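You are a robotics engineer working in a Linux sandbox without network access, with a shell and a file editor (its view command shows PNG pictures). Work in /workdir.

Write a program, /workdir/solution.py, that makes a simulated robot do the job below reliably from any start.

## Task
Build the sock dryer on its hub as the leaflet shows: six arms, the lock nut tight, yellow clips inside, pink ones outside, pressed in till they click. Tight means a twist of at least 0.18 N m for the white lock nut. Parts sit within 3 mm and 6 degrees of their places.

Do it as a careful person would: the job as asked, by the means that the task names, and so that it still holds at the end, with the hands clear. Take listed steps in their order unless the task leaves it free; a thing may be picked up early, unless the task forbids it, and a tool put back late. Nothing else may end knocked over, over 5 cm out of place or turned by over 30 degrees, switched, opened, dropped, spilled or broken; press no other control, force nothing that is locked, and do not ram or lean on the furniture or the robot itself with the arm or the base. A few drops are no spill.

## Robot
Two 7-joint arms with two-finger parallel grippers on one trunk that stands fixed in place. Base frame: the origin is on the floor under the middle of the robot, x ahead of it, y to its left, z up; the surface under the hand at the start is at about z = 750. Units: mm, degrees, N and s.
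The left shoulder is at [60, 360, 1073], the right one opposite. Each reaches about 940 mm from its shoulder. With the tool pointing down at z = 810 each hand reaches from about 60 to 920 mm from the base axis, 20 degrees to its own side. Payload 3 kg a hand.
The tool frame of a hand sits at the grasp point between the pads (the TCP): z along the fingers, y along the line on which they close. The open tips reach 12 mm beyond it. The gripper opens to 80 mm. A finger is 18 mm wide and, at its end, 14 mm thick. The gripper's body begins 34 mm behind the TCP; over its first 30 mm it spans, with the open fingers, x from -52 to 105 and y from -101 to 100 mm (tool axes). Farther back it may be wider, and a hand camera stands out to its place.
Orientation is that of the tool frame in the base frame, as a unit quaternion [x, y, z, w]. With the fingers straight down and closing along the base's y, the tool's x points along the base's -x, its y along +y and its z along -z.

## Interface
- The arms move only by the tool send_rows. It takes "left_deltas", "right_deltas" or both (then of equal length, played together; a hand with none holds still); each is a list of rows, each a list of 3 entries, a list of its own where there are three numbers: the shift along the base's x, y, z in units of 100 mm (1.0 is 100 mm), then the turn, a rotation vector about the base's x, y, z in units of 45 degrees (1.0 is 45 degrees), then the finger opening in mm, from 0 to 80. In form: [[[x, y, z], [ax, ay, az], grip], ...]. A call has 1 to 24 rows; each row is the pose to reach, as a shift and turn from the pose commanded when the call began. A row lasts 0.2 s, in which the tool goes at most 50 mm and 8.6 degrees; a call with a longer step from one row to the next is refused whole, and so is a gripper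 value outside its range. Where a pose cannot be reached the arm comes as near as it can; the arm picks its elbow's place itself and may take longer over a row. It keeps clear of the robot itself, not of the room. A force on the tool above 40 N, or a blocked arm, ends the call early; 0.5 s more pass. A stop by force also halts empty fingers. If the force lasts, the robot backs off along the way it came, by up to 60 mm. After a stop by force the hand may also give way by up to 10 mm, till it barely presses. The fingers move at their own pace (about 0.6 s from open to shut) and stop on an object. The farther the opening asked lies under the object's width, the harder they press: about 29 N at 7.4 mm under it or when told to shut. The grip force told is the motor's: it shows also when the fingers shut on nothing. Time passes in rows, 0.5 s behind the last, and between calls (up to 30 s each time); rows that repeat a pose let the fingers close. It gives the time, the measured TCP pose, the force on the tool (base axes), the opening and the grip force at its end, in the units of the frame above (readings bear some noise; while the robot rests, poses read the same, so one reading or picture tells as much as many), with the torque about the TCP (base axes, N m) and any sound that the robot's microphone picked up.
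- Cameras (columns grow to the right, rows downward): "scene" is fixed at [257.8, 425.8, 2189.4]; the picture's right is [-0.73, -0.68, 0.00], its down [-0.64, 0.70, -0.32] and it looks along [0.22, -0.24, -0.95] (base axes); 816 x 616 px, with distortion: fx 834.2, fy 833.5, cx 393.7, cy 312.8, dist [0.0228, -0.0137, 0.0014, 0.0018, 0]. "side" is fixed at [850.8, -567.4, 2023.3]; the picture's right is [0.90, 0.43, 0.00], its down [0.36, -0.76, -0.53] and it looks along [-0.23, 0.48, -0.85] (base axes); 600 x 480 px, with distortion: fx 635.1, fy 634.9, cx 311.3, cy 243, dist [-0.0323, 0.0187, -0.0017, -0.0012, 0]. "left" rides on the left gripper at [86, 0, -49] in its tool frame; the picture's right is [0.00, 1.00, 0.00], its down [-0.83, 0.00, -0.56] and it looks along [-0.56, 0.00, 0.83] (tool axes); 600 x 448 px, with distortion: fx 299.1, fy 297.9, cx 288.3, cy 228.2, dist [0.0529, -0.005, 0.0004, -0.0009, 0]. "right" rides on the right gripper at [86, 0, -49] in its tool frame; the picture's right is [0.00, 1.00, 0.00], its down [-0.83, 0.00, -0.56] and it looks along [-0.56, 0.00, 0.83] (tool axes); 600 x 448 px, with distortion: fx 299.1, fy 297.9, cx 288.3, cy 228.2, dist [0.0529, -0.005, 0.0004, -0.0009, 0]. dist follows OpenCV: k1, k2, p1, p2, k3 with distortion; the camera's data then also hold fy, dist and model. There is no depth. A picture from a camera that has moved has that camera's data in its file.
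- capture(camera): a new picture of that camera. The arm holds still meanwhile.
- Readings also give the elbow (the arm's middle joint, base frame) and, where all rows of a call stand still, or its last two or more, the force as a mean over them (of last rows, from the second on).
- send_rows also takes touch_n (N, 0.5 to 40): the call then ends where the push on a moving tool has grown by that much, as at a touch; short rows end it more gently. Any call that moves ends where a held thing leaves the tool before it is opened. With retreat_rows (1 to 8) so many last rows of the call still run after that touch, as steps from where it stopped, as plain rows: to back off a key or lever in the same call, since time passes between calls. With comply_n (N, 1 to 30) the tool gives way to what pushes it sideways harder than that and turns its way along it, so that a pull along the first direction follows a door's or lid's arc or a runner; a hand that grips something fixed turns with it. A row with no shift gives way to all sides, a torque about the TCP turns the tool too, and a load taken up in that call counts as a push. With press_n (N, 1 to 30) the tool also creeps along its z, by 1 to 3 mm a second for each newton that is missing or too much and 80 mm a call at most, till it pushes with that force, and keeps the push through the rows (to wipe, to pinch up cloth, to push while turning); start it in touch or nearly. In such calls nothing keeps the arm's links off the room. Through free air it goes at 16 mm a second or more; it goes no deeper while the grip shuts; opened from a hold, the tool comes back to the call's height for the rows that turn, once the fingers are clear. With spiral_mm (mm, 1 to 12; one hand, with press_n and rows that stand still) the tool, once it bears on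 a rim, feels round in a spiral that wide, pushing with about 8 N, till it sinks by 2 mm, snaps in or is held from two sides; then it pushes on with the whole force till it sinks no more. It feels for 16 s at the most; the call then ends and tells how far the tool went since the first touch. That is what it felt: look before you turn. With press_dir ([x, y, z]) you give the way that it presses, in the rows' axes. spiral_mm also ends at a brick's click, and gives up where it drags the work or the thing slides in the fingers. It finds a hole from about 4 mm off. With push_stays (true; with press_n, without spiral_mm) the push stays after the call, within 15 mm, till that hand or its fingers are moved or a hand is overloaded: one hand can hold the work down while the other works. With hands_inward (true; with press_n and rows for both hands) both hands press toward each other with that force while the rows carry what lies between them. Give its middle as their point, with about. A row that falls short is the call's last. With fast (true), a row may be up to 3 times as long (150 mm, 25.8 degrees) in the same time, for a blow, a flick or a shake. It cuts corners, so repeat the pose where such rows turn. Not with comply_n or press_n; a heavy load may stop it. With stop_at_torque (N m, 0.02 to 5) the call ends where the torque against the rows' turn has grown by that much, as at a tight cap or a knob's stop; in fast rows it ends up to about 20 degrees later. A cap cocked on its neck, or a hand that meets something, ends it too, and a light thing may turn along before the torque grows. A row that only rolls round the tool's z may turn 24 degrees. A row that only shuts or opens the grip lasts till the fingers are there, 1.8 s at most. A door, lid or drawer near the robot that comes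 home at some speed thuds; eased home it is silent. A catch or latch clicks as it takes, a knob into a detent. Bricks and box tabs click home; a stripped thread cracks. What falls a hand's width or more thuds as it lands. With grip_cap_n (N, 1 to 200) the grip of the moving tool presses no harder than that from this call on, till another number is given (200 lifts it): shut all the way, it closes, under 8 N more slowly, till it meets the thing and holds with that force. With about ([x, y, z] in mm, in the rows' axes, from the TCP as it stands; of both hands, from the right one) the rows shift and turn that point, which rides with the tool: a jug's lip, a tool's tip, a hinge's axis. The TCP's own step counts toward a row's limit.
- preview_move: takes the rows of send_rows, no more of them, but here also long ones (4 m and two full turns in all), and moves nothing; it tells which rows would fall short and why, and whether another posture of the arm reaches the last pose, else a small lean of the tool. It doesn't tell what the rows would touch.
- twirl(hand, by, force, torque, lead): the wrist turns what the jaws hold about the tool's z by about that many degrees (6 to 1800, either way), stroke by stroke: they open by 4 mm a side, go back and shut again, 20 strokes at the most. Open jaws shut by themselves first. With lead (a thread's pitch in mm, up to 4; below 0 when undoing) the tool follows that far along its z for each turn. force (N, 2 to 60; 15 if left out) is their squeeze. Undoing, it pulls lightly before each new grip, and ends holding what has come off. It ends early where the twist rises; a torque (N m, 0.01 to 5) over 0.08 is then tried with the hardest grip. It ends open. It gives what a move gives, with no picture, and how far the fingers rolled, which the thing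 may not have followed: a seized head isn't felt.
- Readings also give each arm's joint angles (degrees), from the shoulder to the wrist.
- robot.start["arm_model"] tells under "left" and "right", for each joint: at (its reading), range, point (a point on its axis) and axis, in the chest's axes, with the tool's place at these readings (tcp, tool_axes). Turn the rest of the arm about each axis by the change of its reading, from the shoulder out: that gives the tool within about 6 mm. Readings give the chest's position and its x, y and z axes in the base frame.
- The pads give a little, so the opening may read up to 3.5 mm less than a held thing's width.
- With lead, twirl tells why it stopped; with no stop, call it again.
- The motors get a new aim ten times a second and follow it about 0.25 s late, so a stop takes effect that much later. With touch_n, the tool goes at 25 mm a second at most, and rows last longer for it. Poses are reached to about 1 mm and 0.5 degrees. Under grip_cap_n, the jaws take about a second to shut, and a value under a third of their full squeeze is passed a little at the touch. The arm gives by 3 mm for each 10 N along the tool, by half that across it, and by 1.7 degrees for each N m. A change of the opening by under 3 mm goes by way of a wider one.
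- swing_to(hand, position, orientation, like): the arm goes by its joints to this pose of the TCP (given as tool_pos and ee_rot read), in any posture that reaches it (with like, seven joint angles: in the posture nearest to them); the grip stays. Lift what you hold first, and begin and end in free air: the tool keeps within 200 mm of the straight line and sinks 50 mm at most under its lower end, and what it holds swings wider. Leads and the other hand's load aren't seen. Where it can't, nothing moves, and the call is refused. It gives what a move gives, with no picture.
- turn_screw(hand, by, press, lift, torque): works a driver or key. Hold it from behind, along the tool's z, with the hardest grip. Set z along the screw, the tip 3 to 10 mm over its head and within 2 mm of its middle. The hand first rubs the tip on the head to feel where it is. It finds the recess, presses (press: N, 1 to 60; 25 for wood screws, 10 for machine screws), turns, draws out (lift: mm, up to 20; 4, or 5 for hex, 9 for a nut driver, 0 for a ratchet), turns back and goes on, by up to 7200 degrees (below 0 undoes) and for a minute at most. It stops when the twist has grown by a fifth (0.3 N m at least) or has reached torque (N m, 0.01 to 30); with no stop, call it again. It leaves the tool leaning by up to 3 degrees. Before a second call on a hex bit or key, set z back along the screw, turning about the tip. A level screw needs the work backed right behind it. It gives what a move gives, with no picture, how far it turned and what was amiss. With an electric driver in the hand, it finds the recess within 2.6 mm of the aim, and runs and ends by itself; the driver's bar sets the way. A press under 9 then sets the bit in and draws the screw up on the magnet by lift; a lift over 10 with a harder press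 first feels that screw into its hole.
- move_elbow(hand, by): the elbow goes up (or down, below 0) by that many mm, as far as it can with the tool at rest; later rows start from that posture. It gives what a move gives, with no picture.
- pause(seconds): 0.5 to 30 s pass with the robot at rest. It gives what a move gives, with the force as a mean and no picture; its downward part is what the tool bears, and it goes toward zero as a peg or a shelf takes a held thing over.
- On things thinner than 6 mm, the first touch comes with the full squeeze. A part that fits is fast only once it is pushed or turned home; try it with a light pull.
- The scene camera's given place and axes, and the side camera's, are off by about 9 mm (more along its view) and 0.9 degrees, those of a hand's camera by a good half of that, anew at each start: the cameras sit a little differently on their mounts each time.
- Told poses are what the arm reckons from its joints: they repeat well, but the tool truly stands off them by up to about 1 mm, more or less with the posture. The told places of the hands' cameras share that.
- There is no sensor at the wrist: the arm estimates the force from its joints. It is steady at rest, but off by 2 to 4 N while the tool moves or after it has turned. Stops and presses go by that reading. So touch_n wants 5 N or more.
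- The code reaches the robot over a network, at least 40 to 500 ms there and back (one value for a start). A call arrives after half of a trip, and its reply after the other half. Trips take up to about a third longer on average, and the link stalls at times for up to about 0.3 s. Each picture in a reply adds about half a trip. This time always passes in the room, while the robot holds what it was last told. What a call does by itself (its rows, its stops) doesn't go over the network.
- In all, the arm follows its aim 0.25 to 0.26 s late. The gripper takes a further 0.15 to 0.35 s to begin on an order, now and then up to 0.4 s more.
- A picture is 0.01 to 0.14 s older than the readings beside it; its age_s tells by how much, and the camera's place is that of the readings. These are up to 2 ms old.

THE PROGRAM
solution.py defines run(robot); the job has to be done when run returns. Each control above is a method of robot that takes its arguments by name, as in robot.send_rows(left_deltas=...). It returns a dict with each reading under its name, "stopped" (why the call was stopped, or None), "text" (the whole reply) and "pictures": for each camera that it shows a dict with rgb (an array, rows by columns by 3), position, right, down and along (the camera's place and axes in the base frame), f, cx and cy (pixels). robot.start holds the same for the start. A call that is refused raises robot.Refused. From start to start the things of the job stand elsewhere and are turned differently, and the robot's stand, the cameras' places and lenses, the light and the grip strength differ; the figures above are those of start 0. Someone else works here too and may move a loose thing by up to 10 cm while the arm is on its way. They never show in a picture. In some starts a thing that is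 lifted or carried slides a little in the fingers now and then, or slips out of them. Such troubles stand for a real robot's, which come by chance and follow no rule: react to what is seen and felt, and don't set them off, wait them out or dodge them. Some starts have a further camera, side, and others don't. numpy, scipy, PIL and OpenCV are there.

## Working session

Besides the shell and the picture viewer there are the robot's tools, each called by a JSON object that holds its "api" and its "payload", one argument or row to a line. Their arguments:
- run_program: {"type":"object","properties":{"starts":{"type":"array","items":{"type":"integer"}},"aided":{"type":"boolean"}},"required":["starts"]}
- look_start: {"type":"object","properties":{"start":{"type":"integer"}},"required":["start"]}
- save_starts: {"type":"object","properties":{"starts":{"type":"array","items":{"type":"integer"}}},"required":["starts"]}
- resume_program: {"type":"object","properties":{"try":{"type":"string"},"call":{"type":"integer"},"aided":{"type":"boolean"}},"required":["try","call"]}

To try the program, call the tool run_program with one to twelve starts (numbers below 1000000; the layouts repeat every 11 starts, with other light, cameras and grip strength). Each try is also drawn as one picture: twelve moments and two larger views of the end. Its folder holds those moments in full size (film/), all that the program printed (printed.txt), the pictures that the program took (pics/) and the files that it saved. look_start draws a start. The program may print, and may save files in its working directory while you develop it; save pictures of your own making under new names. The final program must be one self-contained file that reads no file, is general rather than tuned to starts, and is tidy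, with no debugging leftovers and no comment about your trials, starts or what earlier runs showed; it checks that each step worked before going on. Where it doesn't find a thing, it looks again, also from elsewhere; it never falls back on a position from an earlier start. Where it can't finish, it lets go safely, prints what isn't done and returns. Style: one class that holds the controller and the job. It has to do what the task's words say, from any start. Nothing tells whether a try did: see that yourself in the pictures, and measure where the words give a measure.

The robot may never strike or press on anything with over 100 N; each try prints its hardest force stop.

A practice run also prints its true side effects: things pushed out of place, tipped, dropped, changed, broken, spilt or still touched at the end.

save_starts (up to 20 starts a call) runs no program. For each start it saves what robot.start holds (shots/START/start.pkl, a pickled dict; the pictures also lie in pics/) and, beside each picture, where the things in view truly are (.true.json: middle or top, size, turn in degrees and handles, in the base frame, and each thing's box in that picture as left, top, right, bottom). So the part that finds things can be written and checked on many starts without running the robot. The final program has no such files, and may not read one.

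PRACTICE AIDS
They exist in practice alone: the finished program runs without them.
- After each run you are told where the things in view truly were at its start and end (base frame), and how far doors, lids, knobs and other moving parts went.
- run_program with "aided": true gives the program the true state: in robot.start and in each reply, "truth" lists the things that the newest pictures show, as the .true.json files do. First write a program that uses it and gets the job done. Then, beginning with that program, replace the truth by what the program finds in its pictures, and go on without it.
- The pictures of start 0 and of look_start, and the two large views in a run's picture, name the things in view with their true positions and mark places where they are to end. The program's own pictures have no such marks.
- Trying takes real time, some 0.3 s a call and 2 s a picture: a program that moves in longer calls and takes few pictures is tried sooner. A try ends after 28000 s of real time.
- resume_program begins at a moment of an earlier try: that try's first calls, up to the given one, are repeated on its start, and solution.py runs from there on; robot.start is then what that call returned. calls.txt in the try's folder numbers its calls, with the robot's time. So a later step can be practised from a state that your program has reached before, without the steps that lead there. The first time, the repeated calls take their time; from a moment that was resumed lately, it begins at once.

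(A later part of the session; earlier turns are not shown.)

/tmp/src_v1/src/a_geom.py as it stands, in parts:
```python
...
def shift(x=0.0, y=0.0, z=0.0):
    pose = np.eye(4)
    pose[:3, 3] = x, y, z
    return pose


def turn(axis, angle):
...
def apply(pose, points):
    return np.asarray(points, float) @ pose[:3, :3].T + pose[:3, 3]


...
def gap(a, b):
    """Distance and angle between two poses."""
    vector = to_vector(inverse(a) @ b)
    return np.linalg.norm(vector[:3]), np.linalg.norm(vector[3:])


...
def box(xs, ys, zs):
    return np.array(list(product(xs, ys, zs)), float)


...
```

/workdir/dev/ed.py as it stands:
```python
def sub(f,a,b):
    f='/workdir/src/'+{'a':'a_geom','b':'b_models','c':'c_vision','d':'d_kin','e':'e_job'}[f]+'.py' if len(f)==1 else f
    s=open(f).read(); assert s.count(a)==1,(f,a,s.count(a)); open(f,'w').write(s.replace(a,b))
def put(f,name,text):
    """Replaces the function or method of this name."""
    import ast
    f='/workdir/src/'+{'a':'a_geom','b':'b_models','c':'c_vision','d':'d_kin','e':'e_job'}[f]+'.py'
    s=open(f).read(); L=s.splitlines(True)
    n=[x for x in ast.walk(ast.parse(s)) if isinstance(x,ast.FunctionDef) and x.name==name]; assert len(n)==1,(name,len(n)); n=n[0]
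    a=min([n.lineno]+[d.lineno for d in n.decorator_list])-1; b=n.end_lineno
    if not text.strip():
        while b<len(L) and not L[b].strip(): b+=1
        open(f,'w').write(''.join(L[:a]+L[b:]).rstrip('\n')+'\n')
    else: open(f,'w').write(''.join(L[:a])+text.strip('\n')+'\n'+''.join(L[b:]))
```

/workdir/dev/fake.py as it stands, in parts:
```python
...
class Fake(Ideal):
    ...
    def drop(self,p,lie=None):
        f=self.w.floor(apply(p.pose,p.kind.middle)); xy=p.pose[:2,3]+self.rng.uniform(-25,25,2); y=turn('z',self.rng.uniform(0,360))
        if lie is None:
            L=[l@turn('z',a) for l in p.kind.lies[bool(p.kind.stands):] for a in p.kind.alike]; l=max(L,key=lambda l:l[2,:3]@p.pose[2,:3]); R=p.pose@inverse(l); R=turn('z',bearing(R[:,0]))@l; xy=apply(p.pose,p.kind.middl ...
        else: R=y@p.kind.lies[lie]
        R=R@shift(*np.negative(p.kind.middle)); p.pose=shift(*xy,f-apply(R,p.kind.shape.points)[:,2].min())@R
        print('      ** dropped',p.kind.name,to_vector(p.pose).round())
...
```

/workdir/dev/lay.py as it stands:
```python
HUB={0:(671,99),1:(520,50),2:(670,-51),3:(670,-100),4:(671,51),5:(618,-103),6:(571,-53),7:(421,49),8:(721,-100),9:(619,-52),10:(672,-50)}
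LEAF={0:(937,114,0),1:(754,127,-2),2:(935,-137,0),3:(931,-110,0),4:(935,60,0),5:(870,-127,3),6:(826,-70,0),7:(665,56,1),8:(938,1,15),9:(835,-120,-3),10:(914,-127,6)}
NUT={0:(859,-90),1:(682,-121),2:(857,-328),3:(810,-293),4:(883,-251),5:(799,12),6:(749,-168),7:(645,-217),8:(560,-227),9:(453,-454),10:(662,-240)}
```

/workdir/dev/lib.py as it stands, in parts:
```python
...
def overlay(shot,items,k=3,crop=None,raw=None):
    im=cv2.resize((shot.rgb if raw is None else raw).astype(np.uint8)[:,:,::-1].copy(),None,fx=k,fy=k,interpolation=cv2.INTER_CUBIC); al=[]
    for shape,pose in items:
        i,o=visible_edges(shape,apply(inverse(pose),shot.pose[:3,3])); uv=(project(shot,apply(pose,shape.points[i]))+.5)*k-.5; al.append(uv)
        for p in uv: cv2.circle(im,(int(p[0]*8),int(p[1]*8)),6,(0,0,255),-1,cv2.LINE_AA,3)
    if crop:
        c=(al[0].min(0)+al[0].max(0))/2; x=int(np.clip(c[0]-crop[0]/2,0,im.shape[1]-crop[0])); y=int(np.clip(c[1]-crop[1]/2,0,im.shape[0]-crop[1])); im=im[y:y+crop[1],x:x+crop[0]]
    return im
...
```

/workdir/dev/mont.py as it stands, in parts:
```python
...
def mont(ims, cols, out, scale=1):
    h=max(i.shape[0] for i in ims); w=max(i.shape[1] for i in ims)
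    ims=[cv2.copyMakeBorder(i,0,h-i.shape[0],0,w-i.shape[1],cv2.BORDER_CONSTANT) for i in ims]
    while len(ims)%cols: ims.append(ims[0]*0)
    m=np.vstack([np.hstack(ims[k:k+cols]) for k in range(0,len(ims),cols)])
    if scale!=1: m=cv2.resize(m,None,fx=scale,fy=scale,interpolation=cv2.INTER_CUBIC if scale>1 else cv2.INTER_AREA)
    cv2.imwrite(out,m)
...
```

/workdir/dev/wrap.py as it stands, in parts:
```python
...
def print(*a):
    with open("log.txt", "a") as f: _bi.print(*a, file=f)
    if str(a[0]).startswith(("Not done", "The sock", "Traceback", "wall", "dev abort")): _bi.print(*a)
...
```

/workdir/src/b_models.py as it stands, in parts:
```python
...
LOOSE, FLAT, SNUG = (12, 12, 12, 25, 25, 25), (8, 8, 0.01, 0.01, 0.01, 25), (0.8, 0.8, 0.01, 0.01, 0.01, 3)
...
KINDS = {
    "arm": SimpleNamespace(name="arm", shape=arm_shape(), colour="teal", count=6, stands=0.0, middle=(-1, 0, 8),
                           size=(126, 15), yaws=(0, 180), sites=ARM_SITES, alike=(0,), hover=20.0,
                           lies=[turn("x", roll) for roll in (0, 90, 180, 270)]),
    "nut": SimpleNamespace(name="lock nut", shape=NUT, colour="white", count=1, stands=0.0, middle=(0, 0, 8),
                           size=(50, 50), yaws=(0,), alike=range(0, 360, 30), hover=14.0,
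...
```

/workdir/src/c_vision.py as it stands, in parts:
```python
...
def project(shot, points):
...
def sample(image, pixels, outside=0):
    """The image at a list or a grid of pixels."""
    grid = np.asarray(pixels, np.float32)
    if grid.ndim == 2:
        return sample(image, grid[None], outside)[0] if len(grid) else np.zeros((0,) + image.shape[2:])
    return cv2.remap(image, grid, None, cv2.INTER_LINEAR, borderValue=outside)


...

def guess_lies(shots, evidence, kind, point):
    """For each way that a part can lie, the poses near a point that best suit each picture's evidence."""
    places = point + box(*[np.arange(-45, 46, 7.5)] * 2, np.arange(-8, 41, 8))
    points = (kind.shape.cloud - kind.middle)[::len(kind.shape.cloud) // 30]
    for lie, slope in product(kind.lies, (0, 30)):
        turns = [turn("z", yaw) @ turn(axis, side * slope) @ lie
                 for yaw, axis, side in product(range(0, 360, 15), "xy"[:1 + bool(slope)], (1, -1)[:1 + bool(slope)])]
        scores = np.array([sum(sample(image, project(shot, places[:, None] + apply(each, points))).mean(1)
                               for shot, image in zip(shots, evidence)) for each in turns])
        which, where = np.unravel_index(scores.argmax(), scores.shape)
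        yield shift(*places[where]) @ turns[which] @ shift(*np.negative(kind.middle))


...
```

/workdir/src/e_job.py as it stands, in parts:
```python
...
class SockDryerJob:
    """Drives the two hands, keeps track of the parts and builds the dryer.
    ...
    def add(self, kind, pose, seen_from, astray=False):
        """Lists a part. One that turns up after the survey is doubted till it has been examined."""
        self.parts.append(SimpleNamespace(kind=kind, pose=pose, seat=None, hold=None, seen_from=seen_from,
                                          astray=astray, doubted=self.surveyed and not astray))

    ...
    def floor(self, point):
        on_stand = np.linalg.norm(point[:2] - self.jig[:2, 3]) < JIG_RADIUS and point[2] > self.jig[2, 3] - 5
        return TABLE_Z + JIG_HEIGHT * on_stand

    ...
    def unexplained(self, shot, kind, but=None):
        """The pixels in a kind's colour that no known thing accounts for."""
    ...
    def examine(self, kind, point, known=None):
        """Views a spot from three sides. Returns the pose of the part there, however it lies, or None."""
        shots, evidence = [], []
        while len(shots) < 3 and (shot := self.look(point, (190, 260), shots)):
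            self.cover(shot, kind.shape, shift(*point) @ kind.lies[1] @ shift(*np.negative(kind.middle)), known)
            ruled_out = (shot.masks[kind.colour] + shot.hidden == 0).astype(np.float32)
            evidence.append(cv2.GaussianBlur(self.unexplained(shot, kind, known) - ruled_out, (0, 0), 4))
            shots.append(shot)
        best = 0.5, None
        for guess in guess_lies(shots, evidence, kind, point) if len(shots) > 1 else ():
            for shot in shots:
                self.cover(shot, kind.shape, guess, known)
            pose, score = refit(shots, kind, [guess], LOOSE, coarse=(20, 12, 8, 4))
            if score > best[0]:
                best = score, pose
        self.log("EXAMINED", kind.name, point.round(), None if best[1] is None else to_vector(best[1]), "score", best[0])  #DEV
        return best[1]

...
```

```bash
cd /workdir; cat dev/simplan.py; cat dev/x_state.py dev/calls.py dev/pics.py; grep -n -E "dropped|EXAMINED|look|Planning" /tmp/f.txt | head -70
```

```text
"""Offline: planner + paths on the 11 layouts, with an ideal robot."""
exec(open('dev/lib.py').read()); exec(open('dev/lay.py').read().replace('HUB','HUBS').replace('NUT','NUTS'))
NUTS.update({0:(863,-96),7:(674,-229),8:(578,-225)})
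class Ideal:
    class Refused(Exception): pass
    def __init__(self,i):
        self.start=pickle.load(open(f'shots/{i}/start.pkl','rb')); self.r=dict(self.start); self.rows=0; self.count=0; self.T={}; self.C={h:make_chain(self.start,h) for h in HANDS}
        for h in HANDS:
            T=shift(*self.r[h+'_tool_pos']); T[:3,:3]=Rotation.from_quat(self.r[h+'_ee_rot']).as_matrix(); self.T[h]=T
    def send_rows(self,**kw):
        h='left' if 'left_deltas' in kw else 'right'; P=[]; last=np.zeros(6); self.count+=1
        for d,a,g in kw[h+'_deltas']:
            v=np.r_[np.array(d)*100,np.array(a)*45]; s=v-last; last=v
            if np.linalg.norm(s[:3])>50 or np.linalg.norm(s[3:])>8.6: print('   !! long step',s)
            T=from_vector(np.r_[0,0,0,v[3:]])@self.T[h]; T[:3,3]=self.T[h][:3,3]+v[:3]; P.append(T)
        J,ok=postures(self.C[h],P,0)
        if not ok.all(): print('   !! unreachable rows',np.flatnonzero(~ok),J[~ok][0].round())
        if abs(np.diff(np.vstack([self.r[h+'_joint angles'],J]),axis=0)).max()>40: print('   !! joint jump',abs(np.diff(np.vstack([self.r[h+'_joint angles'],J]),axis=0)).max(0).round())
        self.rows+=len(P); self.T[h]=P[-1]; self.top=max(p[2,3] for p in P)
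        self.r={**self.r,h+'_tool_pos':P[-1][:3,3].tolist(),h+'_ee_rot':Rotation.from_matrix(P[-1][:3,:3]).as_quat().tolist(),h+'_opening':g or 30,h+'_joint angles':J[-1].tolist()}
        return self.r
def world(i,rng=None):
    job=SockDryerJob(Ideal(i)); job.jig=job.hub=shift(*HUBS[i],828)@turn('z',30); job.leaflet=shift(*LEAF[i][:2],750)@turn('z',LEAF[i][2])
    add=lambda k,T: job.parts.append(SimpleNamespace(kind=KINDS[k],pose=T,seat=None,hold=None,seen_from=300,astray=False,doubted=False))
    T=json.load(open(f'shots/{i}/pics/000_scene.true.json'))['things']; pk=[]
    for t in T:
        k='arm' if 'arm' in t['name'] else t['name'].split()[0]
        P=shift(*t['centre'][:2],750+KINDS[k].stands)@turn('z',t['yaw'])@shift(1 if k=='arm' else 0); add(k,P)
        if k=='pink': pk.append(P)
    for j in (1,2): add('pink',shift(*(pk[3]-pk[0])[:3,3])@pk[j])
    add('nut',shift(*NUTS[i],750))
    return job
def play(job,kinds=KINDS):
    out=[]
    for name in kinds:
        kind=KINDS[name]; n=0
        while job.open_seats(kind) and n<14:
            n+=1
            p=job.plan(kind,job.loose(kind)) or job.plan(kind,job.loose(kind),TIGHT)
            if p is None:
                t=time.time(); O=[(*o,q) for q in job.loose(kind) for o in job.shoves(q) if np.isfinite(o[0])]
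                if not O: out.append(f'FAIL {[q.pose[:2,3].round() for q in job.loose(kind)]}'); return out
                o=min(O,key=lambda o:o[0]); o[5].pose=o[4]; out.append(f'SHOVE {len(O)} {o[0]:.0f} {o[1].name} {to_vector(o[2]@DOWN).round()} -> {to_vector(o[4]).round()} {time.time()-t:.0f}s'); continue
            h,part,g=p.pick.hand,p.pick.part,p.pick.grasp
            job.travel(h,shift(*g.way)@g.pose,g.opening)
            if kind.stands and part.pose[2,2]>.95: job.rack_holes.append(part.pose)
            h.load,part.hold,part.grasp,h.grip=part,g.hold,g,0
            job.move(h,*[shift(*o)@g.pose for o in p.pick.out]); P=p.goal.pose@turn('z',p.yaw); job.travel(h,shift(z=kind.hover)@P@inverse(g.hold))
            lean=round(angle_between(g.pose[:3,2],(0,0,-1)))
            out.append(f"{name[0]}{h.name[0].upper()}{'' if p.goal.final else '>REST'}{'' if g.site is kind.sites[0] or name=='nut' else '@%d'%(g.site.point[0] if name=='arm' else g.site.point[2])+('' if name=='arm' else '/%d'%bearing(g.site.axis))}{' p%d'%lean if lean else ''}{' s%d'%g.twist if g.twist else ''} {p.cost:.0f}")
            h.load,part.hold,part.pose=None,None,P; job.move(h,g.site.width+12,shift(z=16)@h.aim)
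            if p.goal.final:
                part.seat=p.goal; p.goal.part=part
                if name=='nut': part.pose=job.jig@shift(z=ROOT_TOP)
    return out
if __name__=='__main__':
    for i in map(int,sys.argv[1:]):
        t=time.time(); job=world(i); out=play(job); print(i,'%.0fs'%(time.time()-t),'rows',job.robot.rows,' | '.join(out),flush=True)

_STATE = "eJzNW3s8VNv7Hoxrd9UpnS46lCSSKEWzdiSVEiJUymAYY5hpZiQ5hVyrKWIklSK6SCSplGn25BLRPalExClFLpWukt/ee2Y6n9MxYzr0+f72H3s37372Wu/zPmu9613bLgSfMNkYhx1bOdPY8mQSkeHBYeM4bDmKtxeH/Zufvy89UG+DO41B0vP1p7K8iQwGMZDDHryBQXKn+TFZDH93Fieew5bHkBy2op+HABLPscJFcMxl3DhRHDvONCsZK7wVPpJDVmTLe7AC6ST0IVlPY86OaMF9ObaMKcfa2npZD3JgJysci+O2wzzkdUUj0M5rARNDFeLl8PUAJzyux+o63YZCIKEdbhXiRPcpH78YqTxfAuF6PToEuPodYu7/jeMgbrAVqSSiJ5XE4pAVyMooM/Kgf/IaiXjqJQ9vlu1qB1o1H687PU397omqaeroGyejIKEdFuFE92+OJyfpMlwle0qPks5TeTLRz4PJcUH1RAPN5LCHrfL2pVNJ1kRfEpNOdEdjr23HQRXH+yE2DhtPJXmyEBHdyURvPw5ZQ3hXltgbX8UIjK2xXf7EiJa7U6AP09bFFPpr8V/booaxUDp9gcpDufXQkmdbRmVbvgfYtckWepiG3EjUhzAvFajevt4sZm/NW8kKwknHWIV48IVXAX2+E194hXq9jxsrxJF6vx8CCX67egp+q1OE7bkIHMOzaDSqRJWF0YZ1zce3NMyZDjTV9ex2GU2H11yoGrPjSAgksotUmeOpEj7feDoAXXv/MJhD+X7/BxyMXTr3SqeyAp3m7ScmfnICR092nLhmNVfZGipRz2GQQzdBs9GjKBYSZ087o37TyVCJTyxrXn17UQB0Az32J0AJR+y7WOF20Pgh9bqxxf7QgSTkeJIAqSdffuv8JQjqvspntjv7ChzXF2/XCkv7yyEFCVBsyqdZSCAwe3i8MO7EzSTJdMTEA6b7ybyJXlgG5l4PnLzX5+9ZNdyk7I+ImOvAb7Wh0/aCNPheU5NHuX07rE2+ejG44B64Ubfr85TENqC0ptGQnroPvBnvZeqp1gqb272aPGLtXdDMsSjSnVUJtOb2mKcuuwfwDufVrU61AfJCsvfsueMAwTcRQnQHU15sZCD6wpobI5t7etoxffwRQl4MbzrHEpov8AaZYzSiB8camWREJgubn/8mK4v8GI6kRcO/0yJ5VG9JUUk/9yY3O/ooF+2s93aQkA1HO963+5BgaOE+BYtHOyFtun6dwdVbny2hTRSlDx5wsztP9oViVXKzI3L7QDldtLiiF9gXKifjLDf7aUEfKNcvY7kZJoYL+kBtGczNfrJdirih8ULzgv/bJLiPNuuWciuPne2r53xD7iiNkxJQP/ZcwuqrZ/3VcVxDl6N99UzW444KSPqJnhOU9vXRc05COHdUeXofPeuvjuZ2jtyJoUhsPIPElLyA/iMVIofiulGzpx5PNRVkasYPqbED/OMnPwAS4rk/pgjssj/uh+f/lUpEqZXI8CF5cKLZCjRPT2ava76cIGhjcSG8nHx7PoAOz7dtBfVIR6qfjafsFDSEd/Mm9pbSRA9Prgy+XpvXDKupvZhwwiAFvvhn5lfZMXdhwTLuS/P3kxyt9yt22FYgCSdaO93DWGErMDrj4OMITQUh4b+Vl/35ARCOOQ9SVtgKu3y5Yl6O4IrTy4Y+zbKBNW/fPZQS3QPu/p4kAwy04Jzklk8XTtqAkOMjGr4hOKMFX+6dn6QiXbRU3IlUbzcGkYVFTI7o7SuVwmOOB+svoFNMI+jMDerD8r8rrGyuOicy35srJ+xj9dV5xisy9nNFCh9dPktvc0ySaTQ3YdCLQ/tN/5vC7kjVwyBKdjTk1vlZ2q2846/UMh4zm+G62dmvnso0wJ7H7I/fD3SAIm8zPqPZHjc8RbWpYyTAheSPO9EwGe5ImUPIP5wLcHwlHQJJE/joyjWhz1HGTUxD2gEeE0rfm69ewpfGUX83USlGnsqWZ3h7kZEBMe27TUd8bRaEVF7PtowV1GCleny0MkPKM0F48l2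hmML3SNUmCxWhl0JryBM9XkzDlmKywf+3oow8T5JSFeNsyhEl4NLL+bsVOhaDs/bxF/fMnQ72KcOVt3OCIZFdiAO/d4NLsw3HgWirPSbHrvvxhXWYsJ4b970eE8QkVqohRYYkVS7DnebllX1YAZnUrdyduG0TX1RwibNfCCYdWxo4l3+6dlPqpcEBglhEJkDOBa1mzNplUHZoluqMR/58rECrSYAi5SY78222QNZ5mbFv4+h8zPM/OGLtosiIIoDZN8UJYm35H2owEOzymTRxQQF8516YfPDdv2uwwQmOuZ8b78DD9d1ov7UeghcqGI6YUd0G1sTpFg1rugmbQarfZMe2AzeNR0xj3aOwcsmVvNebW4Ahe75146wyEKA5q1V2+1M4ZUWd8pvQCnh0Y23tfqgdRJ1bHPIA0erscs5pVGsPF7NsVNNcBc5bdCwIZ4+1JWQlcIS80ppsI7bmQteqFAcbU8cs+SuSV7QU/+mmjp2DJaBEaynLbJcwDH3VXXcMzpk+3K/UV8/mS00TaSp9oUyHmjo+Gt8HymbeAVPH8mFSsBBWBPUU39Q+KoI7k+JNE/376vmOcqppYurIn+j5wNmUPnoOUSCbZAT691GLhHzbYJLe5mbaR0V6MvDKQxedPlhAypkm2spegrqGXPgLSxr+QJQ05Os7yOUSipgfD+iNUotnieDRu+Kf+3joxn7LmDcgsfzJnGMvmsHbRNfq6ox6gVqPJAbF/+CGW0gqbkun19iOY8Lvxze97LzAghfTNG63e32Fp4XPKZ44hAlumJ8taUBwifGenuc3ecB/xVo1Vy+R5WfNq1mhVsQC3rm+OgstPIBrnk3aUwTn4L9g5Oy/WuBeIvHvoNRFk+slObn03uRG+901cKvCxqOUtNdAJ7N6R1xMIIxlaRACzbpRvoOT+hrUOVnfure7Bhgs3s0NvcsRKrgUClufYRwclADYwzapZcVQgc3SR3lTvrXDz9ZuNdHQ2yWdck0Swyi7TmHsCDvA9bh0qHZTM8xyufbEt/sZ/MLjXd6JcAfIOF32IlrQ4ToZHbtGLge4v/ZsTv20GLimD41e3JEM4zriMm/lqcHzVlRd9UOeW2T+POrppmbwPNfIeKSLtDUKiS2PVMzCLa3o1RHex9vPg8NW9AkkUam0AI4tG0+nMUkSSy6Z/Ckh6AI9Qfb3x5bJi8FawvuLU6ac4D0fEdLZ7RAAxUdceYDYYUN3dQwHb7Bt3hTVQIhtXnfU9TmRP9LYXSfS+QRB4/rY2UZRDTybA196UNzo0qKunnYpX5/hmSQiC9mm48k0KrpdV2aSSH4bPBk0pK7FsxWYSLlLZHDiEY/NlSozj0X+rseAOJEIl7+LNQpHBoejJCAnW8o+5CyJ8/q3MxYZv0BGbvc6WX2rPNikbv6NopJi3jx2Fv/byC2QRbIvagfHhkzHcFomckcs1tYQ1Kkj7XDarvwM2zHHxs/hE4reEBtnj6nlKdG/YpyvFi2RwXVIx5mSjDhpTTmMnY+gvqeiXiMEHyle/hrJYvaH4JaSxU0uqu0gxqR0xtyDt+D1+54klpbc5LGyp0/sadkCOX6uQO1ADW+J4RoVDkT9eb2QUGi/5MieMBL/Wk7quWxKGeFiF3Ou37rrPO3ybxjB7YebP0srqniCqhobh8+dwOoPwYXOcmD2onbw12az3ZOgCljpa47MxC0FvHcBiYZ3dTZDDVsXoXbg/EkWw6lHV5zVdS8hrIk8WFwyz4v/p/3MuMQrZwnT0qeuod4r5fmv78EI2jvzW/tPsNX9pF5hfb+G6JgV/KkWM1pBeNBnruaKavgFLsv0xOg83uqE9THF+EDoxnPMDuIsYAzXvS1ZdtXc24SwnLFD3x2h8r9Vy+fquSfzhk/VKHy17A5P951AQa0paU39Jxh/rGKRz4d+DdEordal2eNeA258l/7xA09h1+o1+ws64nnVbS4flxQGQfVzMDuYufc1htvrq6F36kMZQWezCwhqoPBHOlbpjgw+x5tTXzPt2oRS3gk3gYKZxvNx/Z+DKg9idzLV/XslyJb3oXv7+XD65jh6QazFkYZ2OEJjwjfTjPPwhNXfus7QCnibKyJuhuqEQurqLd2IHTjs3YzhSpxMdM9cfEd4z6RNGT3Uh39kH2enKr6Cpxm0xJYe8o4QEN6EcbyvEvus/yJyWHKvA6/59S7iU6lE/GrQrHU7tx1EaO6y5EZdhTe4DlKZ4H+bl523h/KBGQq5xSWhdoA3e4HhUnNfUqjceoL2lwgTOws6/7NH4ALNbyUEpdaSxtITz3gmJwWLh5WPXnH/CaqUDl7TpELvD0He27PQ/s/t8CLXmXNnEdLh8KqcJatw+3knLuS9K4vbDmWq/I7aQTk3DcN5bHtx1M2ojfBJpvUPyitv/qp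ZcqBK7Qwv8b6uOazVRogqeIMRjJtJHd7/UeoqW2mTpt8vggZVRS/x4e2gLmfv5dUzr8E9vqtCJsen8g4C3ay66u2Q5oQ41A7KuwsxXFPCwVoFo5uE5GZDC3kPGl8mpSe+OzyAZ1izdNmdyJu85imCaeg36fIAEDR8tPLZ4Pv9Ioj3NNNaZN8GqGor5TvJlfAj2c1HR5Bv8kI9bPe6ckMhoyO2qB3cogpwSUUlQ0+cKibkyJ5roiky+Wv5FMUyyxLCSyrOUevjDZ7KFUEitYqfqdh/gt0Kh9ueqm/sPc/gffz8WVKkmV/1t1qs5t6ws58UHSKDHEKSXQUU2fIB3h4sMsdK87+pGTNp0vNRWa3APXV6Suabh3BsV3xpQSKLt2fZ6QOvNMKg50Rt1A7S/CZguNmXemKPbXlAiJqfSRjqz+BvPDozQvcdj6d9D1qqqVLJYxsI1PQbB3/qf8KxnLt7RaNt78sioiaR4SuFmo/SL79MyW0B49Uvv81QqAdjahv9657d563DN2VRE7ZDR5UxO7zWjovh4oNftk/cf5HgbNSWoVwyEQqVCzC/rV1JoD8NLAXkc4QmWwHFnZPiC6T9yztG8Z/66MlKo4+4obhpXkFx2O7tYoci/Uju+czu8WKHInaR9rMBvBsR2fRYs+U9vf2IVE40G+9OY7I4liKYv1tv4n3M2jO6IcVFIB5FHaFrNfTHQSpdEKB7uKkvz7XA7S00XRYShFHbtmUbF53n2RYycQs7gyDjGswOr+kU4IqVZR6G7j7Oaxz96ab910lQln71R7k/83l2zy2sLoxlEFjVgpxq4QLvlvnVChaFNXdV5LfAw72U9D59rPuuUG6u0n16UxCkKrDDxUKc6D5/jJVJl92EAVGQskAWlYeAnKMpADn3IR3/NKQ9rsVtAKS7X7LosrkJDWTVry3s6GmHr8gZxqkmRxOeBKbwTy4KgWQMnVE7wDWqYbjUqMEnIb1qnsaj9yb6PFfonuVbGZZuNWGMR4x5zq1dhC7bbkw6L9eGS7988hHX1o3r2GkGTuWpnELfx4qaZU9aWj1rYQiUKbCD1jUCnOj+I6tOutnjPr6E+UXSbaXblE3bum4ApFvzJLeAeKoFfr78gFnDqHo49VJYyi29FELXiCSb2V1B0JX2JNQOXPcKcClx7V/DaSU8+yFf6uP1HKEHnQmXV+3kEoaGL3blBvN5yjsEsy6RFJTUU/eLpWsR5EN4kjA/ipo1vgMeGr0MgoR2IMyv3++zbh7ZMnO04/9EOhVDE4uOnQMh3cqk4V6Z+r7wNTr3zFsk5LI6bYRXTiWETauuwfZmIVCADmaHR4fpk1Gc9aZq1oKecsK+tzZfzC4u5De27FiUqVpBWPBq3DcAlfBqHgqWvMonNszuXy0dcSU2m2DR7BI1qyirWkWFvs86eIe1ACe6vxN64vj+wEL+/0K6aPKFZUERxAGQ7nhqcp3u7RZwJGnYlqqMOrjQ8Wbn9ENPCPwqU96QfduhUSWVgYgdhFTHYLiqUvtazcvvCXKnD3hzGlZDDfbpF5hwB09nPaGhp62NlxReh0m3bsZyp0+/WrpCwRoGxgjXNFGz88qqFr9AqhU14Roown3v1mLx9uph/5tZN7VHNXPvoR+lI7Hl0Veo2OtgihFipCSip/XoaSN6skJP4bI/xum3flV1/d1gYN+01Uq5wZAQp//y/klczvHxZ1VKyjlyl2scF0rIOU4PkZyz9ic4Uf5ET1Lwkm6HJI5X/Dz+2seQeF6nbtmZH3ziIJbXx7AVFb+Gl3R6iSuqyWnrWyAJRXX1ugeqdhKK6rx1SFG97md4mQ+oXuJ4Dd2z3bFLI1Asr3Q/dYtpSgZ8cbwWVr0n/Rpe0uklbhtLdidGSdrGMs+VuA6TsI1VVEO2sT/Fa8aA6iWOV2mtwblt3WFieZU3mNrFOhvwxfEi1Bwl/Jxe0vKSTi9xC/kX74J3khbyw0lnTidJWMi3ZVs5ffqpvBEzoHqJ46Xv89uS+J4wsbyO3/VboGbrIpbXm9bH6R9+CS/p9BK3Uw36OqFQ0k51iPuwjTMl7FTlVyM71Z8ah6sHVC9xvD5v3FNMWCyeV3LoDqcZBC+xvEaUKXv83PySlpd0eonbno7g0ZwkbU9PX3s8X9L2tNwd2Z7+1Dj0HlC9xPEqj9/g81wnUCyv4TYvpwy76CKW12OdmtKB4oVUx1QSEfv/OWxFX28mmUgXfDjRIYnZyeVOL7dcaIHxWCv1IM34eVfG3sOmmrX4C6rJLEhkF+LAIOyjob3cQgeDVr4VSexHRFrFB88cP7dHKmaIKxJ9FLUpekr0oZPuKgPnN9O3Qz+2KfoXkVp5WDvYa6B81JL4p2x4iWXty6fwKWE8YxTir26N5cNFq6YZRsgEQvTuxqorxc2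wjDCe+I0+g+CcG3BMoYvRp4aN0B4Mf+e776Ox9trg3GM98XLWMb/Ux4aX7/Lf3AgX66PZ3XCOnRdtgHwksVUYRHefDWQalYQOUH+9/wNgBOwR"
exec(open('/workdir/dev/lib.py').read())
R=records(sys.argv[1])
for i in range(int(sys.argv[2]),int(sys.argv[3])+1):
    n,k,r=R[i]
    if n=='capture': continue
    h=k.get('hand') or ('left' if 'left_deltas' in k else 'right'); d=k.get(h+'_deltas')
    if 'refused' in r: print(i,n,r); continue
    print(i,n[:6],h[0],'t%.1f'%r['time_s'],*((len(d),(np.array(d[-1][0])*100).round(),(np.array(d[-1][1])*45).round(),round(d[-1][2])) if d else ()),'->',np.array(r[h+'_tool_pos']).round(1),'F',r[h+'_ft_force'],'o',r[h+'_opening'],'J',np.array(r[h+'_joint angles']).round().astype(int),r.get('heard',''))
exec(open('/workdir/dev/lib.py').read())
R=records(sys.argv[1]); a,b=int(sys.argv[2]),int(sys.argv[3]); cols=int(sys.argv[4]); sc=float(sys.argv[5])
ims=[label(cv2.resize(p['rgb'][:,:,::-1],(600,448)),f'{i} {c}') for i,(n,k,r) in enumerate(R) if a<=i<=b and n=='capture' for c,p in decode(r)['pictures'].items()]
mont(ims,cols,'v/a.png',sc)
36:      ** dropped arm [510. 341. 760.  83.  41.  41.]
37:Planning anew: the arm slipped out of the left hand.
38:[47] look [518. 216. 750.] [1, 0, 0, 0]
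39:[54] EXAMINED arm [521. 341. 762.] [510.15 340.92 760.53  83.83  40.79  40.39] score 0.8
64:      ** dropped arm [439. 435. 766.  43. 175.   0.]
65:Planning anew: the arm slipped out of the left hand.
66:[92] look [439. 265. 750.] [1, 0, 0, 0]
68:[98] EXAMINED arm [440. 435. 758.] None score 0.5
76:      ** dropped arm [447.  94. 844.  48. 173.   0.]
128:      ** dropped yellow clip [ 354. -165.  762.  -41.   92.   35.]
129:Planning anew: the yellow clip slipped out of the right hand.
130:[157] look [410. -25. 828.] [0, 0, 1, 0]
131:[164] EXAMINED yellow clip [ 372. -142.  762.] None score 0.5
132:[166] look [447.  93. 828.] [0, 0, 1, 0]
133:[168] look [ 373. -143.  750.] [0, 0, 1, 0]
134:[170] look [275. -64. 750.] [0, 0, 1, 0]
135:[172] look [ 428. -204.  750.] [0, 0, 1, 0]
136:[175] look [ 634. -195.  750.] [0, 0, 1, 0]
137:[177] look [774. -42. 750.] [0, 0, 1, 0]
138:[180] look [774. 142. 750.] [0, 0, 1, 0]
139:[182] look [634. 295. 750.] [0, 0, 1, 0]
140:[184] look [428. 304. 750.] [0, 0, 1, 0]
141:[186] look [275. 164. 750.] [0, 0, 1, 0]
142:[188] look [520.  50. 828.] [0, 0, 1, 0]
143:[190] look [250. 435. 750.] [0, 0, 1, 0]
144:[192] look [479. 518. 750.] [0, 0, 1, 0]
145:[194] look [719. 476. 750.] [0, 0, 1, 0]
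146:[197] look [ 719. -376.  750.] [0, 0, 1, 0]
147:[199] look [ 479. -418.  750.] [0, 0, 1, 0]
148:[201] look [ 250. -335.  750.] [0, 0, 1, 0]
178:      ** dropped yellow clip [ 420. -228.  756.   67.   73.   73.]
179:Planning anew: the yellow clip slipped out of the right hand.
180:[238] look [482. -40. 828.] [0, 0, 2, 0]
181:[245] EXAMINED yellow clip [ 449. -225.  762.] None score 0.5
182:[252] EXAMINED yellow clip [ 372. -144.  762.] None score 0.5
183:[254] look [519. 136. 828.] [0, 0, 2, 0]
184:[256] look [ 444. -215.  750.] [0, 0, 2, 0]
185:[258] look [275. -64. 750.] [0, 0, 2, 0]
186:[260] look [ 634. -195.  750.] [0, 0, 2, 0]
187:[262] look [774. -42. 750.] [0, 0, 2, 0]
188:[264] look [774. 142. 750.] [0, 0, 2, 0]
189:[266] look [634. 295. 750.] [0, 0, 2, 0]
190:[268] look [428. 304. 750.] [0, 0, 2, 0]
191:[270] look [275. 164. 750.] [0, 0, 2, 0]
192:[272] look [520.  50. 828.] [0, 0, 2, 0]
193:[274] look [250. 435. 750.] [0, 0, 2, 0]
194:[276] look [479. 518. 750.] [0, 0, 2, 0]
195:[278] look [719. 476. 750.] [0, 0, 2, 0]
196:[281] look [ 719. -376.  750.] [0, 0, 2, 0]
197:[283] look [ 479. -418.  750.] [0, 0, 2, 0]
198:[285] look [ 250. -335.  750.] [0, 0, 2, 0]
207:[297] look [275. -64. 750.] [0, 0, 2, 0]
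208:[303] EXAMINED yellow clip [ 369. -145.  762.] None score 0.5
209:[310] EXAMINED yellow clip [ 441. -225.  762.] None score 0.5
210:[313] look [ 428. -204.  750.] [0, 0, 2, 0]
211:[315] look [ 634. -195.  750.] [0, 0, 2, 0]
212:[317] look [774. -42. 750.] [0, 0, 2, 0]
213:[320] look [774. 142. 750.] [0, 0, 2, 0]
214:[322] look [634. 295. 750.] [0, 0, 2, 0]
215:[324] look [428. 304. 750.] [0, 0, 2, 0]
216:[326] look [275. 164. 750.] [0, 0, 2, 0]
217:[328] look [520.  50. 828.] [0, 0, 2, 0]
218:[330] look [250. 435. 750.] [0, 0, 2, 0]
219:[332] look [479. 518. 750.] [0, 0, 2, 0]
220:[334] look [719. 476. 750.] [0, 0, 2, 0]
221:[336] look [ 719. -376.  750.] [0, 0, 2, 0]
222:[339] look [ 479. -418.  750.] [0, 0, 2, 0]
223:[341] look [ 250. -335.  750.] [0, 0, 2, 0]
224:Planning anew: no further yellow clip was found.
225:[343] look [275. -64. 750.] [0, 0, 2, 0]
```

```bash
cd /workdir; cat > dev/ex1.py <<'EOF'
"""Isolated test of examine with the fake renderer: ex1.py KIND N"""
import sys; A=sys.argv; sys.argv=['x']; exec(open('/workdir/dev/fake.py').read())
name,n0,n1=A[1],int(A[2]),int(A[3]); kind=KINDS[name]; ims=[]
for n in range(n0,n1):
    robot=Fake(n%11,{}); robot.rng=np.random.default_rng(n); job=SockDryerJob(robot); w=robot.w
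    job.jig=job.hub=w.jig; job.leaflet=w.leaflet; job.surveyed=True; job.log=lambda *a:None
    for h in job.hands: h.calibrated=True
    P=[p for p in robot.things if p.kind is kind]; p=P[robot.rng.integers(len(P))]
    for q in robot.things:
        if q is not p: job.add(q.kind,q.pose,300)
    if kind.stands: p.pose=p.pose@shift(23,23)
    lie=int(robot.rng.integers(len(kind.lies))); robot.drop(p,lie)
    point=apply(p.pose,kind.middle)+robot.rng.uniform(-15,15,3); point[2]=job.floor(point)+12
    S=[]; _s=job.snap
    def snap(h): S.append(_s(h)); return S[-1]
    job.snap=snap; t=time.time()
    _r=refit; R=[]
    def refit(*a,**k):
        r=_r(*a,**k); R.append((a[2][0],*r)); return r
    pose=job.examine(kind,point); refit=_r
    err=lambda q: min((np.array(gap(q@turn('z',y),p.pose)) for y in kind.alike),key=sum).round(1)
    print(n,'lie',lie,'->',None if pose is None else err(pose),'%.0fs'%(time.time()-t),'true score %.2f'%refit(S,kind,[p.pose],LOOSE,coarse=())[1])
    for g,q,s in sorted(R,key=lambda r:-r[2])[:4]: print('      guess',err(g),'fit',err(q),'%.2f'%s)
    b=max(R,key=lambda r:r[2])
    ims+=[overlay(s,[(kind.shape,b[1])],2,(400,300)) for s in S]
mont(ims,6,'v/a.png',.7)
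EOF
python3 dev/ex1.py yellow 0 8
```

```text
      ** dropped yellow clip [ 564. -270.  762.   -5.   99.    4.]
0 lie 2 -> None 7s true score 0.77
      guess [ 41. 162.] fit [ 45.  173.9] 0.29
      guess [28.6 99.1] fit [ 24.4 104.6] 0.21
      guess [28.  81.2] fit [24.3 83.9] 0.20
      guess [21.1 51.3] fit [15.3 32. ] 0.19
      ** dropped yellow clip [ 409. -208.  762.   16.   98.  -14.]
1 lie 2 -> [0.1 0.1] 9s true score 0.79
      guess [ 4.2 30.2] fit [0.1 0.1] 0.81
      guess [10.4  3.5] fit [0.1 0.1] 0.81
      guess [ 9.4 90.1] fit [ 0.2 89.1] 0.37
      guess [ 9.4 60.4] fit [ 0.2 76.3] 0.34
      ** dropped yellow clip [ 576. -298.  756.   87.   26.   26.]
2 lie 1 -> None 7s true score 0.77
      guess [ 44.2 163. ] fit [ 47.7 167.9] 0.24
      guess [ 26.8 121.8] fit [ 31.8 126.8] 0.23
      guess [ 45.5 171.5] fit [ 47.6 178.2] 0.23
      guess [40.2 91.4] fit [32.7 88.5] 0.23
      ** dropped yellow clip [ 564. -255.  759.   -0.   -0. -150.]
3 lie 0 -> None 7s true score 0.79
      guess [ 7.2 75.4] fit [ 2.6 82.9] 0.30
      guess [ 12.4 139.9] fit [ 21.6 153.4] 0.28
      guess [ 17.4 120.6] fit [ 19.5 141.8] 0.27
      guess [ 27.1 156.2] fit [ 26.  157.8] 0.27
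      ** dropped yellow clip [ 615. -165.  804.  174.   45.    0.]
4 lie 3 -> [0.  0.1] 7s true score 0.79
      guess [ 8.6 15.9] fit [0.  0.1] 0.79
      guess [ 45.3 180. ] fit [ 51.4 178.8] 0.33
      guess [20.3 30. ] fit [17.7 20. ] 0.23
      guess [ 41.4 150.2] fit [ 45.1 146.1] 0.23
      ** dropped yellow clip [ 557. -296.  804.  112.  141.    0.]
5 lie 3 -> [0.1 0.1] 7s true score 0.79
      guess [ 8.2 27.9] fit [0.1 0.1] 0.79
      guess [18.8 32.6] fit [14.3 14.6] 0.25
      guess [ 53.2 180. ] fit [ 53.6 177.5] 0.20
      guess [ 33.4 158.5] fit [ 32. 156.] 0.18
      ** dropped yellow clip [ 435. -403.  762. -110.   46.   94.]
6 lie 2 -> [0.1 0.6] 8s true score 0.75
      guess [5.8 0.2] fit [0.1 0.6] 0.78
      guess [ 49.4 129. ] fit [ 58.5 161.6] 0.45
      guess [ 45.6 168. ] fit [ 45.2 176.8] 0.35
      guess [22.4 53. ] fit [17.9 41.5] 0.24
      ** dropped yellow clip [ 381. -282.  762.  -69.   80.   59.]
7 lie 2 -> None 7s true score 0.82
      guess [ 41.3 162. ] fit [ 45.9 174.6] 0.22
      guess [29.5 88. ] fit [25.2 93.6] 0.22
      guess [ 43.7 103.9] fit [ 44.2 116.3] 0.21
      guess [ 42.3 169.2] fit [ 46.5 177.8] 0.19
```

View /workdir/v/a.png

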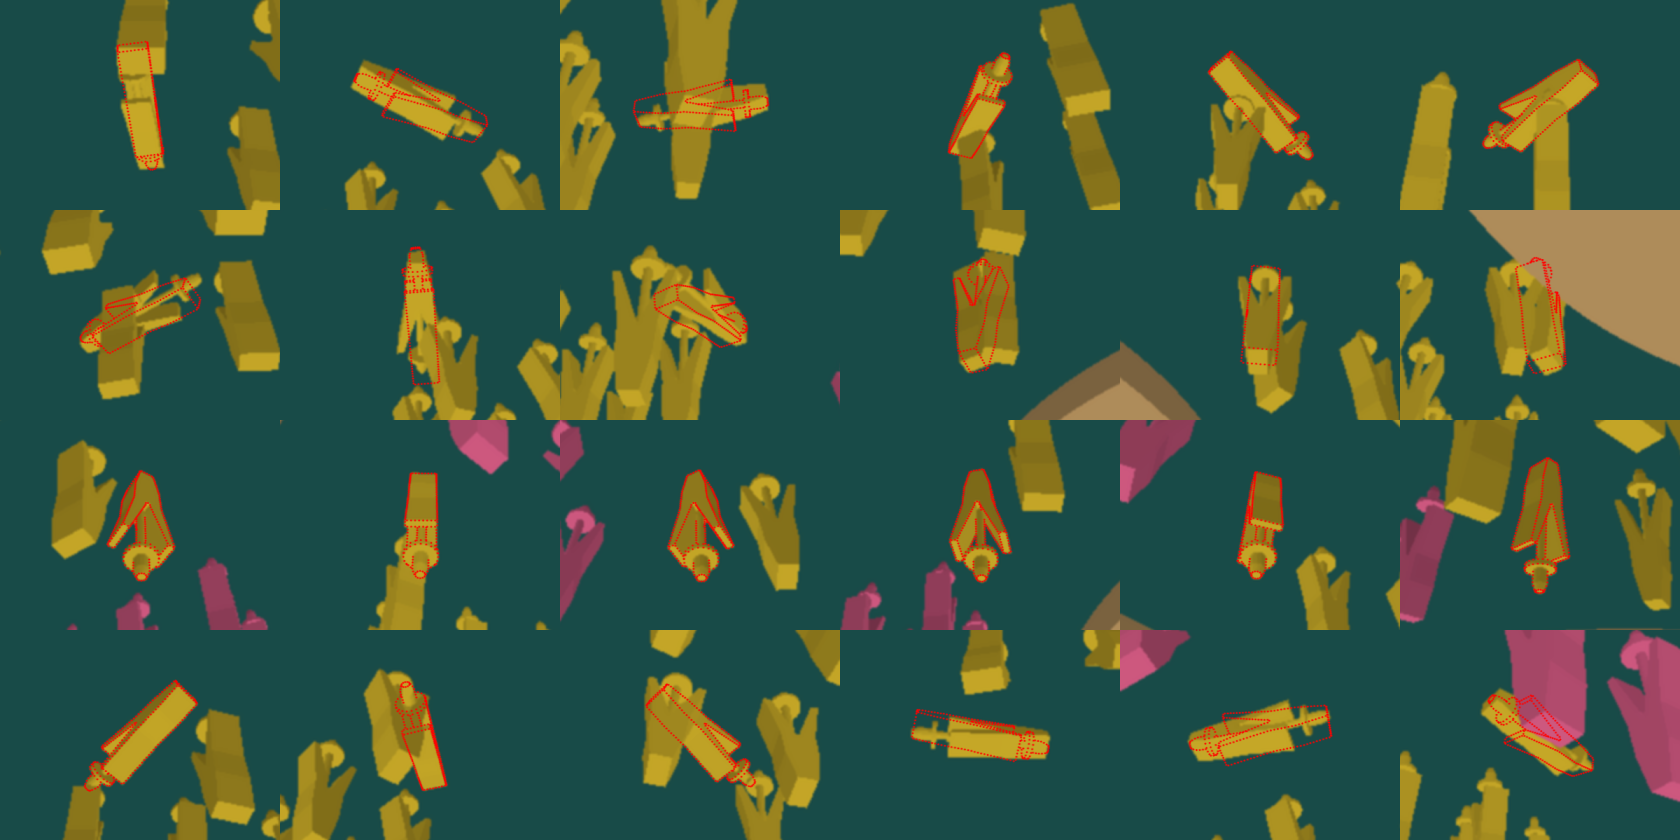

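```bash
cd /workdir; cat > /tmp/e.py <<'EOF'
exec(open('dev/ed.py').read())
put('c','guess_lies','''
def guess_lies(shots, evidence, kind, point, count=12):
    """The poses near a point that best suit each picture's evidence for a part, all turned differently."""
    def support(points):
        return sum(sample(image, project(shot, points)) for shot, image in zip(shots, evidence))

    places = point + box(*[np.arange(-50, 51, 5)] * 2, np.arange(-10, 51, 5))
    places = places[np.argsort(-support(places))[:300]]
    points = (kind.shape.cloud - kind.middle)[::len(kind.shape.cloud) // 40]
    slopes = [np.eye(4)] + [turn(axis, angle) for axis, angle in product("xy", (-25, 25))]
    turns = np.array([turn("z", yaw) @ slope @ lie for lie, slope, yaw in product(kind.lies, slopes, range(0, 360, 15))])
    scores = np.array([support(places[:, None] + apply(each, points)).mean(1) for each in turns])
    for _ in range(count):
        which, where = np.unravel_index(scores.argmax(), scores.shape)
        yield shift(*places[where]) @ turns[which] @ shift(*np.negative(kind.middle))
        for yaw in kind.alike:
            scores[(turns * (turns[which] @ turn("z", yaw))).sum((1, 2)) > 3.5] = -np.inf
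''')
sub('c','def support(points):','def backing(points):'); sub('c','-support(places)','-backing(places)'); sub('c','[support(places[:, None]','[backing(places[:, None]')
sub('e','''            ruled_out = (shot.masks[kind.colour] + shot.hidden == 0).astype(np.float32)
            evidence.append(cv2.GaussianBlur(self.unexplained(shot, kind, known) - ruled_out, (0, 0), 4))
''','''            ruled_out = (shot.masks[kind.colour] + shot.hidden == 0).astype(np.float32)
            signs = cv2.dilate(self.unexplained(shot, kind, known) - ruled_out, np.ones((5, 5), np.uint8))
            evidence.append(cv2.GaussianBlur(signs, (0, 0), 3))
''')
EOF
python3 /tmp/e.py; (python3 dev/ex1.py arm 0 8 > /tmp/a1.txt &) ; python3 dev/ex1.py yellow 0 8; sleep 20; cat /tmp/a1.txt
```

```text
      ** dropped yellow clip [ 564. -270.  762.   -5.   99.    4.]
0 lie 2 -> [0.  0.1] 5s true score 0.77
      guess [ 3.8 25.7] fit [0.  0.1] 0.82
      guess [ 1.6 26.6] fit [0.  0.1] 0.81
      guess [ 9.5 88.8] fit [ 0.  87.9] 0.37
      guess [ 48.6 173. ] fit [ 49.9 171.5] 0.34
      ** dropped yellow clip [ 409. -208.  762.   16.   98.  -14.]
1 lie 2 -> [0.1 0.1] 5s true score 0.79
      guess [2.  3.5] fit [0.1 0.1] 0.81
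      guess [ 1.5 90.1] fit [ 0.2 85.8] 0.36
      guess [ 40.5 124. ] fit [ 44.1 135.3] 0.30
      guess [23.4 83.9] fit [28.  77.9] 0.29
      ** dropped yellow clip [ 576. -298.  756.   87.   26.   26.]
2 lie 1 -> [0.1 0.1] 5s true score 0.77
      guess [ 4.9 25.2] fit [0.1 0.1] 0.77
      guess [ 4.9 25.2] fit [0.1 0.1] 0.77
      guess [ 7.  90.2] fit [ 0.5 88.6] 0.39
      guess [18.5 93.4] fit [ 17.7 102.9] 0.31
      ** dropped yellow clip [ 564. -255.  759.   -0.   -0. -150.]
3 lie 0 -> [0.1 0.3] 5s true score 0.77
      guess [ 3.1 14.6] fit [0.1 0.3] 0.79
      guess [ 3.6 30.4] fit [0.1 0.3] 0.77
      guess [ 42.7 156.9] fit [ 47.3 175.7] 0.27
      guess [ 28.5 155. ] fit [ 25.4 156.8] 0.27
      ** dropped yellow clip [ 615. -165.  804.  174.   45.    0.]
4 lie 3 -> [0.  0.1] 5s true score 0.78
      guess [6.1 0.9] fit [0.  0.1] 0.79
      guess [ 6.1 45.9] fit [0.  0.1] 0.79
      guess [ 6.1 44.1] fit [0.  0.1] 0.79
      guess [ 2.2 89.1] fit [ 0.1 87.7] 0.37
      ** dropped yellow clip [ 557. -296.  804.  112.  141.    0.]
5 lie 3 -> [0.1 0.1] 6s true score 0.79
      guess [ 2.2 27.9] fit [0.1 0.1] 0.79
      guess [ 2.2 17.1] fit [0.1 0.1] 0.79
      guess [ 2.2 72.9] fit [ 0.1 74.3] 0.35
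      guess [ 2.2 62.1] fit [ 0.  58.5] 0.32
      ** dropped yellow clip [ 435. -403.  762. -110.   46.   94.]
6 lie 2 -> [0.1 0.6] 4s true score 0.75
      guess [1.6 0.2] fit [0.1 0.6] 0.81
      guess [ 50.4 173. ] fit [ 53.7 171.7] 0.45
      guess [ 48.2 124. ] fit [ 57.9 157.6] 0.43
      guess [ 8.4 91.1] fit [ 0.3 86.5] 0.30
      ** dropped yellow clip [ 381. -282.  762.  -69.   80.   59.]
7 lie 2 -> [0.  0.3] 5s true score 0.82
      guess [ 2.9 25.7] fit [0.  0.3] 0.82
      guess [ 2.3 26.5] fit [ 0.2 37.5] 0.45
      guess [ 7.4 88.8] fit [ 0.1 88.6] 0.40
      guess [ 45.1 115.4] fit [ 46.8 114.4] 0.34
      ** dropped arm [819. 494. 766. 180.   9.   0.]
0 lie 2 -> [11.8 94.6] 4s true score 0.77
      guess [14.2 65.6] fit [11.8 94.6] 0.53
      guess [ 12.1 180. ] fit [ 16.9 179.7] 0.52
      guess [ 13.3 115.1] fit [ 11.5 103.7] 0.47
      guess [ 13.3 176.8] fit [ 10.5 180. ] 0.47
      ** dropped arm [434. 430. 766. 178. -29.  -0.]
1 lie 2 -> [0.  0.1] 4s true score 0.76
      guess [ 6.7 25.2] fit [0.  0.1] 0.76
      guess [ 17.1 180. ] fit [ 16.2 180. ] 0.54
      guess [ 17.2 180. ] fit [ 15.7 179.9] 0.46
      guess [ 13.2 115. ] fit [11.8 93.6] 0.43
      ** dropped arm [764. 382. 760.  87.  26.  26.]
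2 lie 1 -> [0.  0.2] 4s true score 0.83
      guess [4.8 3.1] fit [0.  0.2] 0.83
      guess [ 16.4 176.9] fit [ 15.7 179.9] 0.54
      guess [  8.5 179.3] fit [  1.7 179.9] 0.53
      guess [ 13.9 180. ] fit [ 17.  179.9] 0.36
      ** dropped arm [ 587.  342.  750.   -0.   -0. -150.]
3 lie 0 -> [0. 0.] 4s true score 0.76
      guess [3.1 0.4] fit [0. 0.] 0.76
      guess [ 15.6 180. ] fit [ 16.9 179.9] 0.51
      guess [  4.1 179.6] fit [  1.9 180. ] 0.46
      guess [  2.9 179.6] fit [  1.9 180. ] 0.46
      ** dropped arm [546. 455. 760. -88. -23.  23.]
4 lie 3 -> [0.1 0.2] 4s true score 0.85
      guess [8.3 0.9] fit [0.1 0.2] 0.85
      guess [ 16.  179.1] fit [ 15.9 179.9] 0.54
      guess [ 12.8 180. ] fit [  2.7 179.8] 0.52
      guess [ 14.5 180. ] fit [ 16.2 176. ] 0.49
      ** dropped arm [769. 123. 760. -63. -79.  79.]
5 lie 3 -> [0.  0.2] 4s true score 0.84
      guess [ 3.5 25.1] fit [0.  0.2] 0.84
      guess [ 8.2 25.1] fit [0.  0.2] 0.84
      guess [ 15.8 180. ] fit [ 15.5 179.7] 0.63
      guess [ 13.3 177.9] fit [ 15.8 179.9] 0.53
      ** dropped arm [714. 119. 766.  69. 166.   0.]
6 lie 2 -> None 5s true score 0.76
      guess [ 17.8 176.7] fit [ 15.7 180. ] 0.48
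      guess [  5.8 165.5] fit [  1.9 180. ] 0.46
      guess [ 19.7 115.6] fit [12.1 93.8] 0.44
      guess [11.5 66.5] fit [11.1 86.9] 0.40
      ** dropped arm [590. 390. 766. 137. 117.   0.]
7 lie 2 -> [0.  0.1] 4s true score 0.74
      guess [ 4.9 25.7] fit [0.  0.1] 0.74
      guess [ 5.5 25.7] fit [0.  0.1] 0.74
      guess [ 16.8 155.1] fit [ 16.8 179.9] 0.49
      guess [ 16.3 155. ] fit [ 16.6 179.8] 0.48
```

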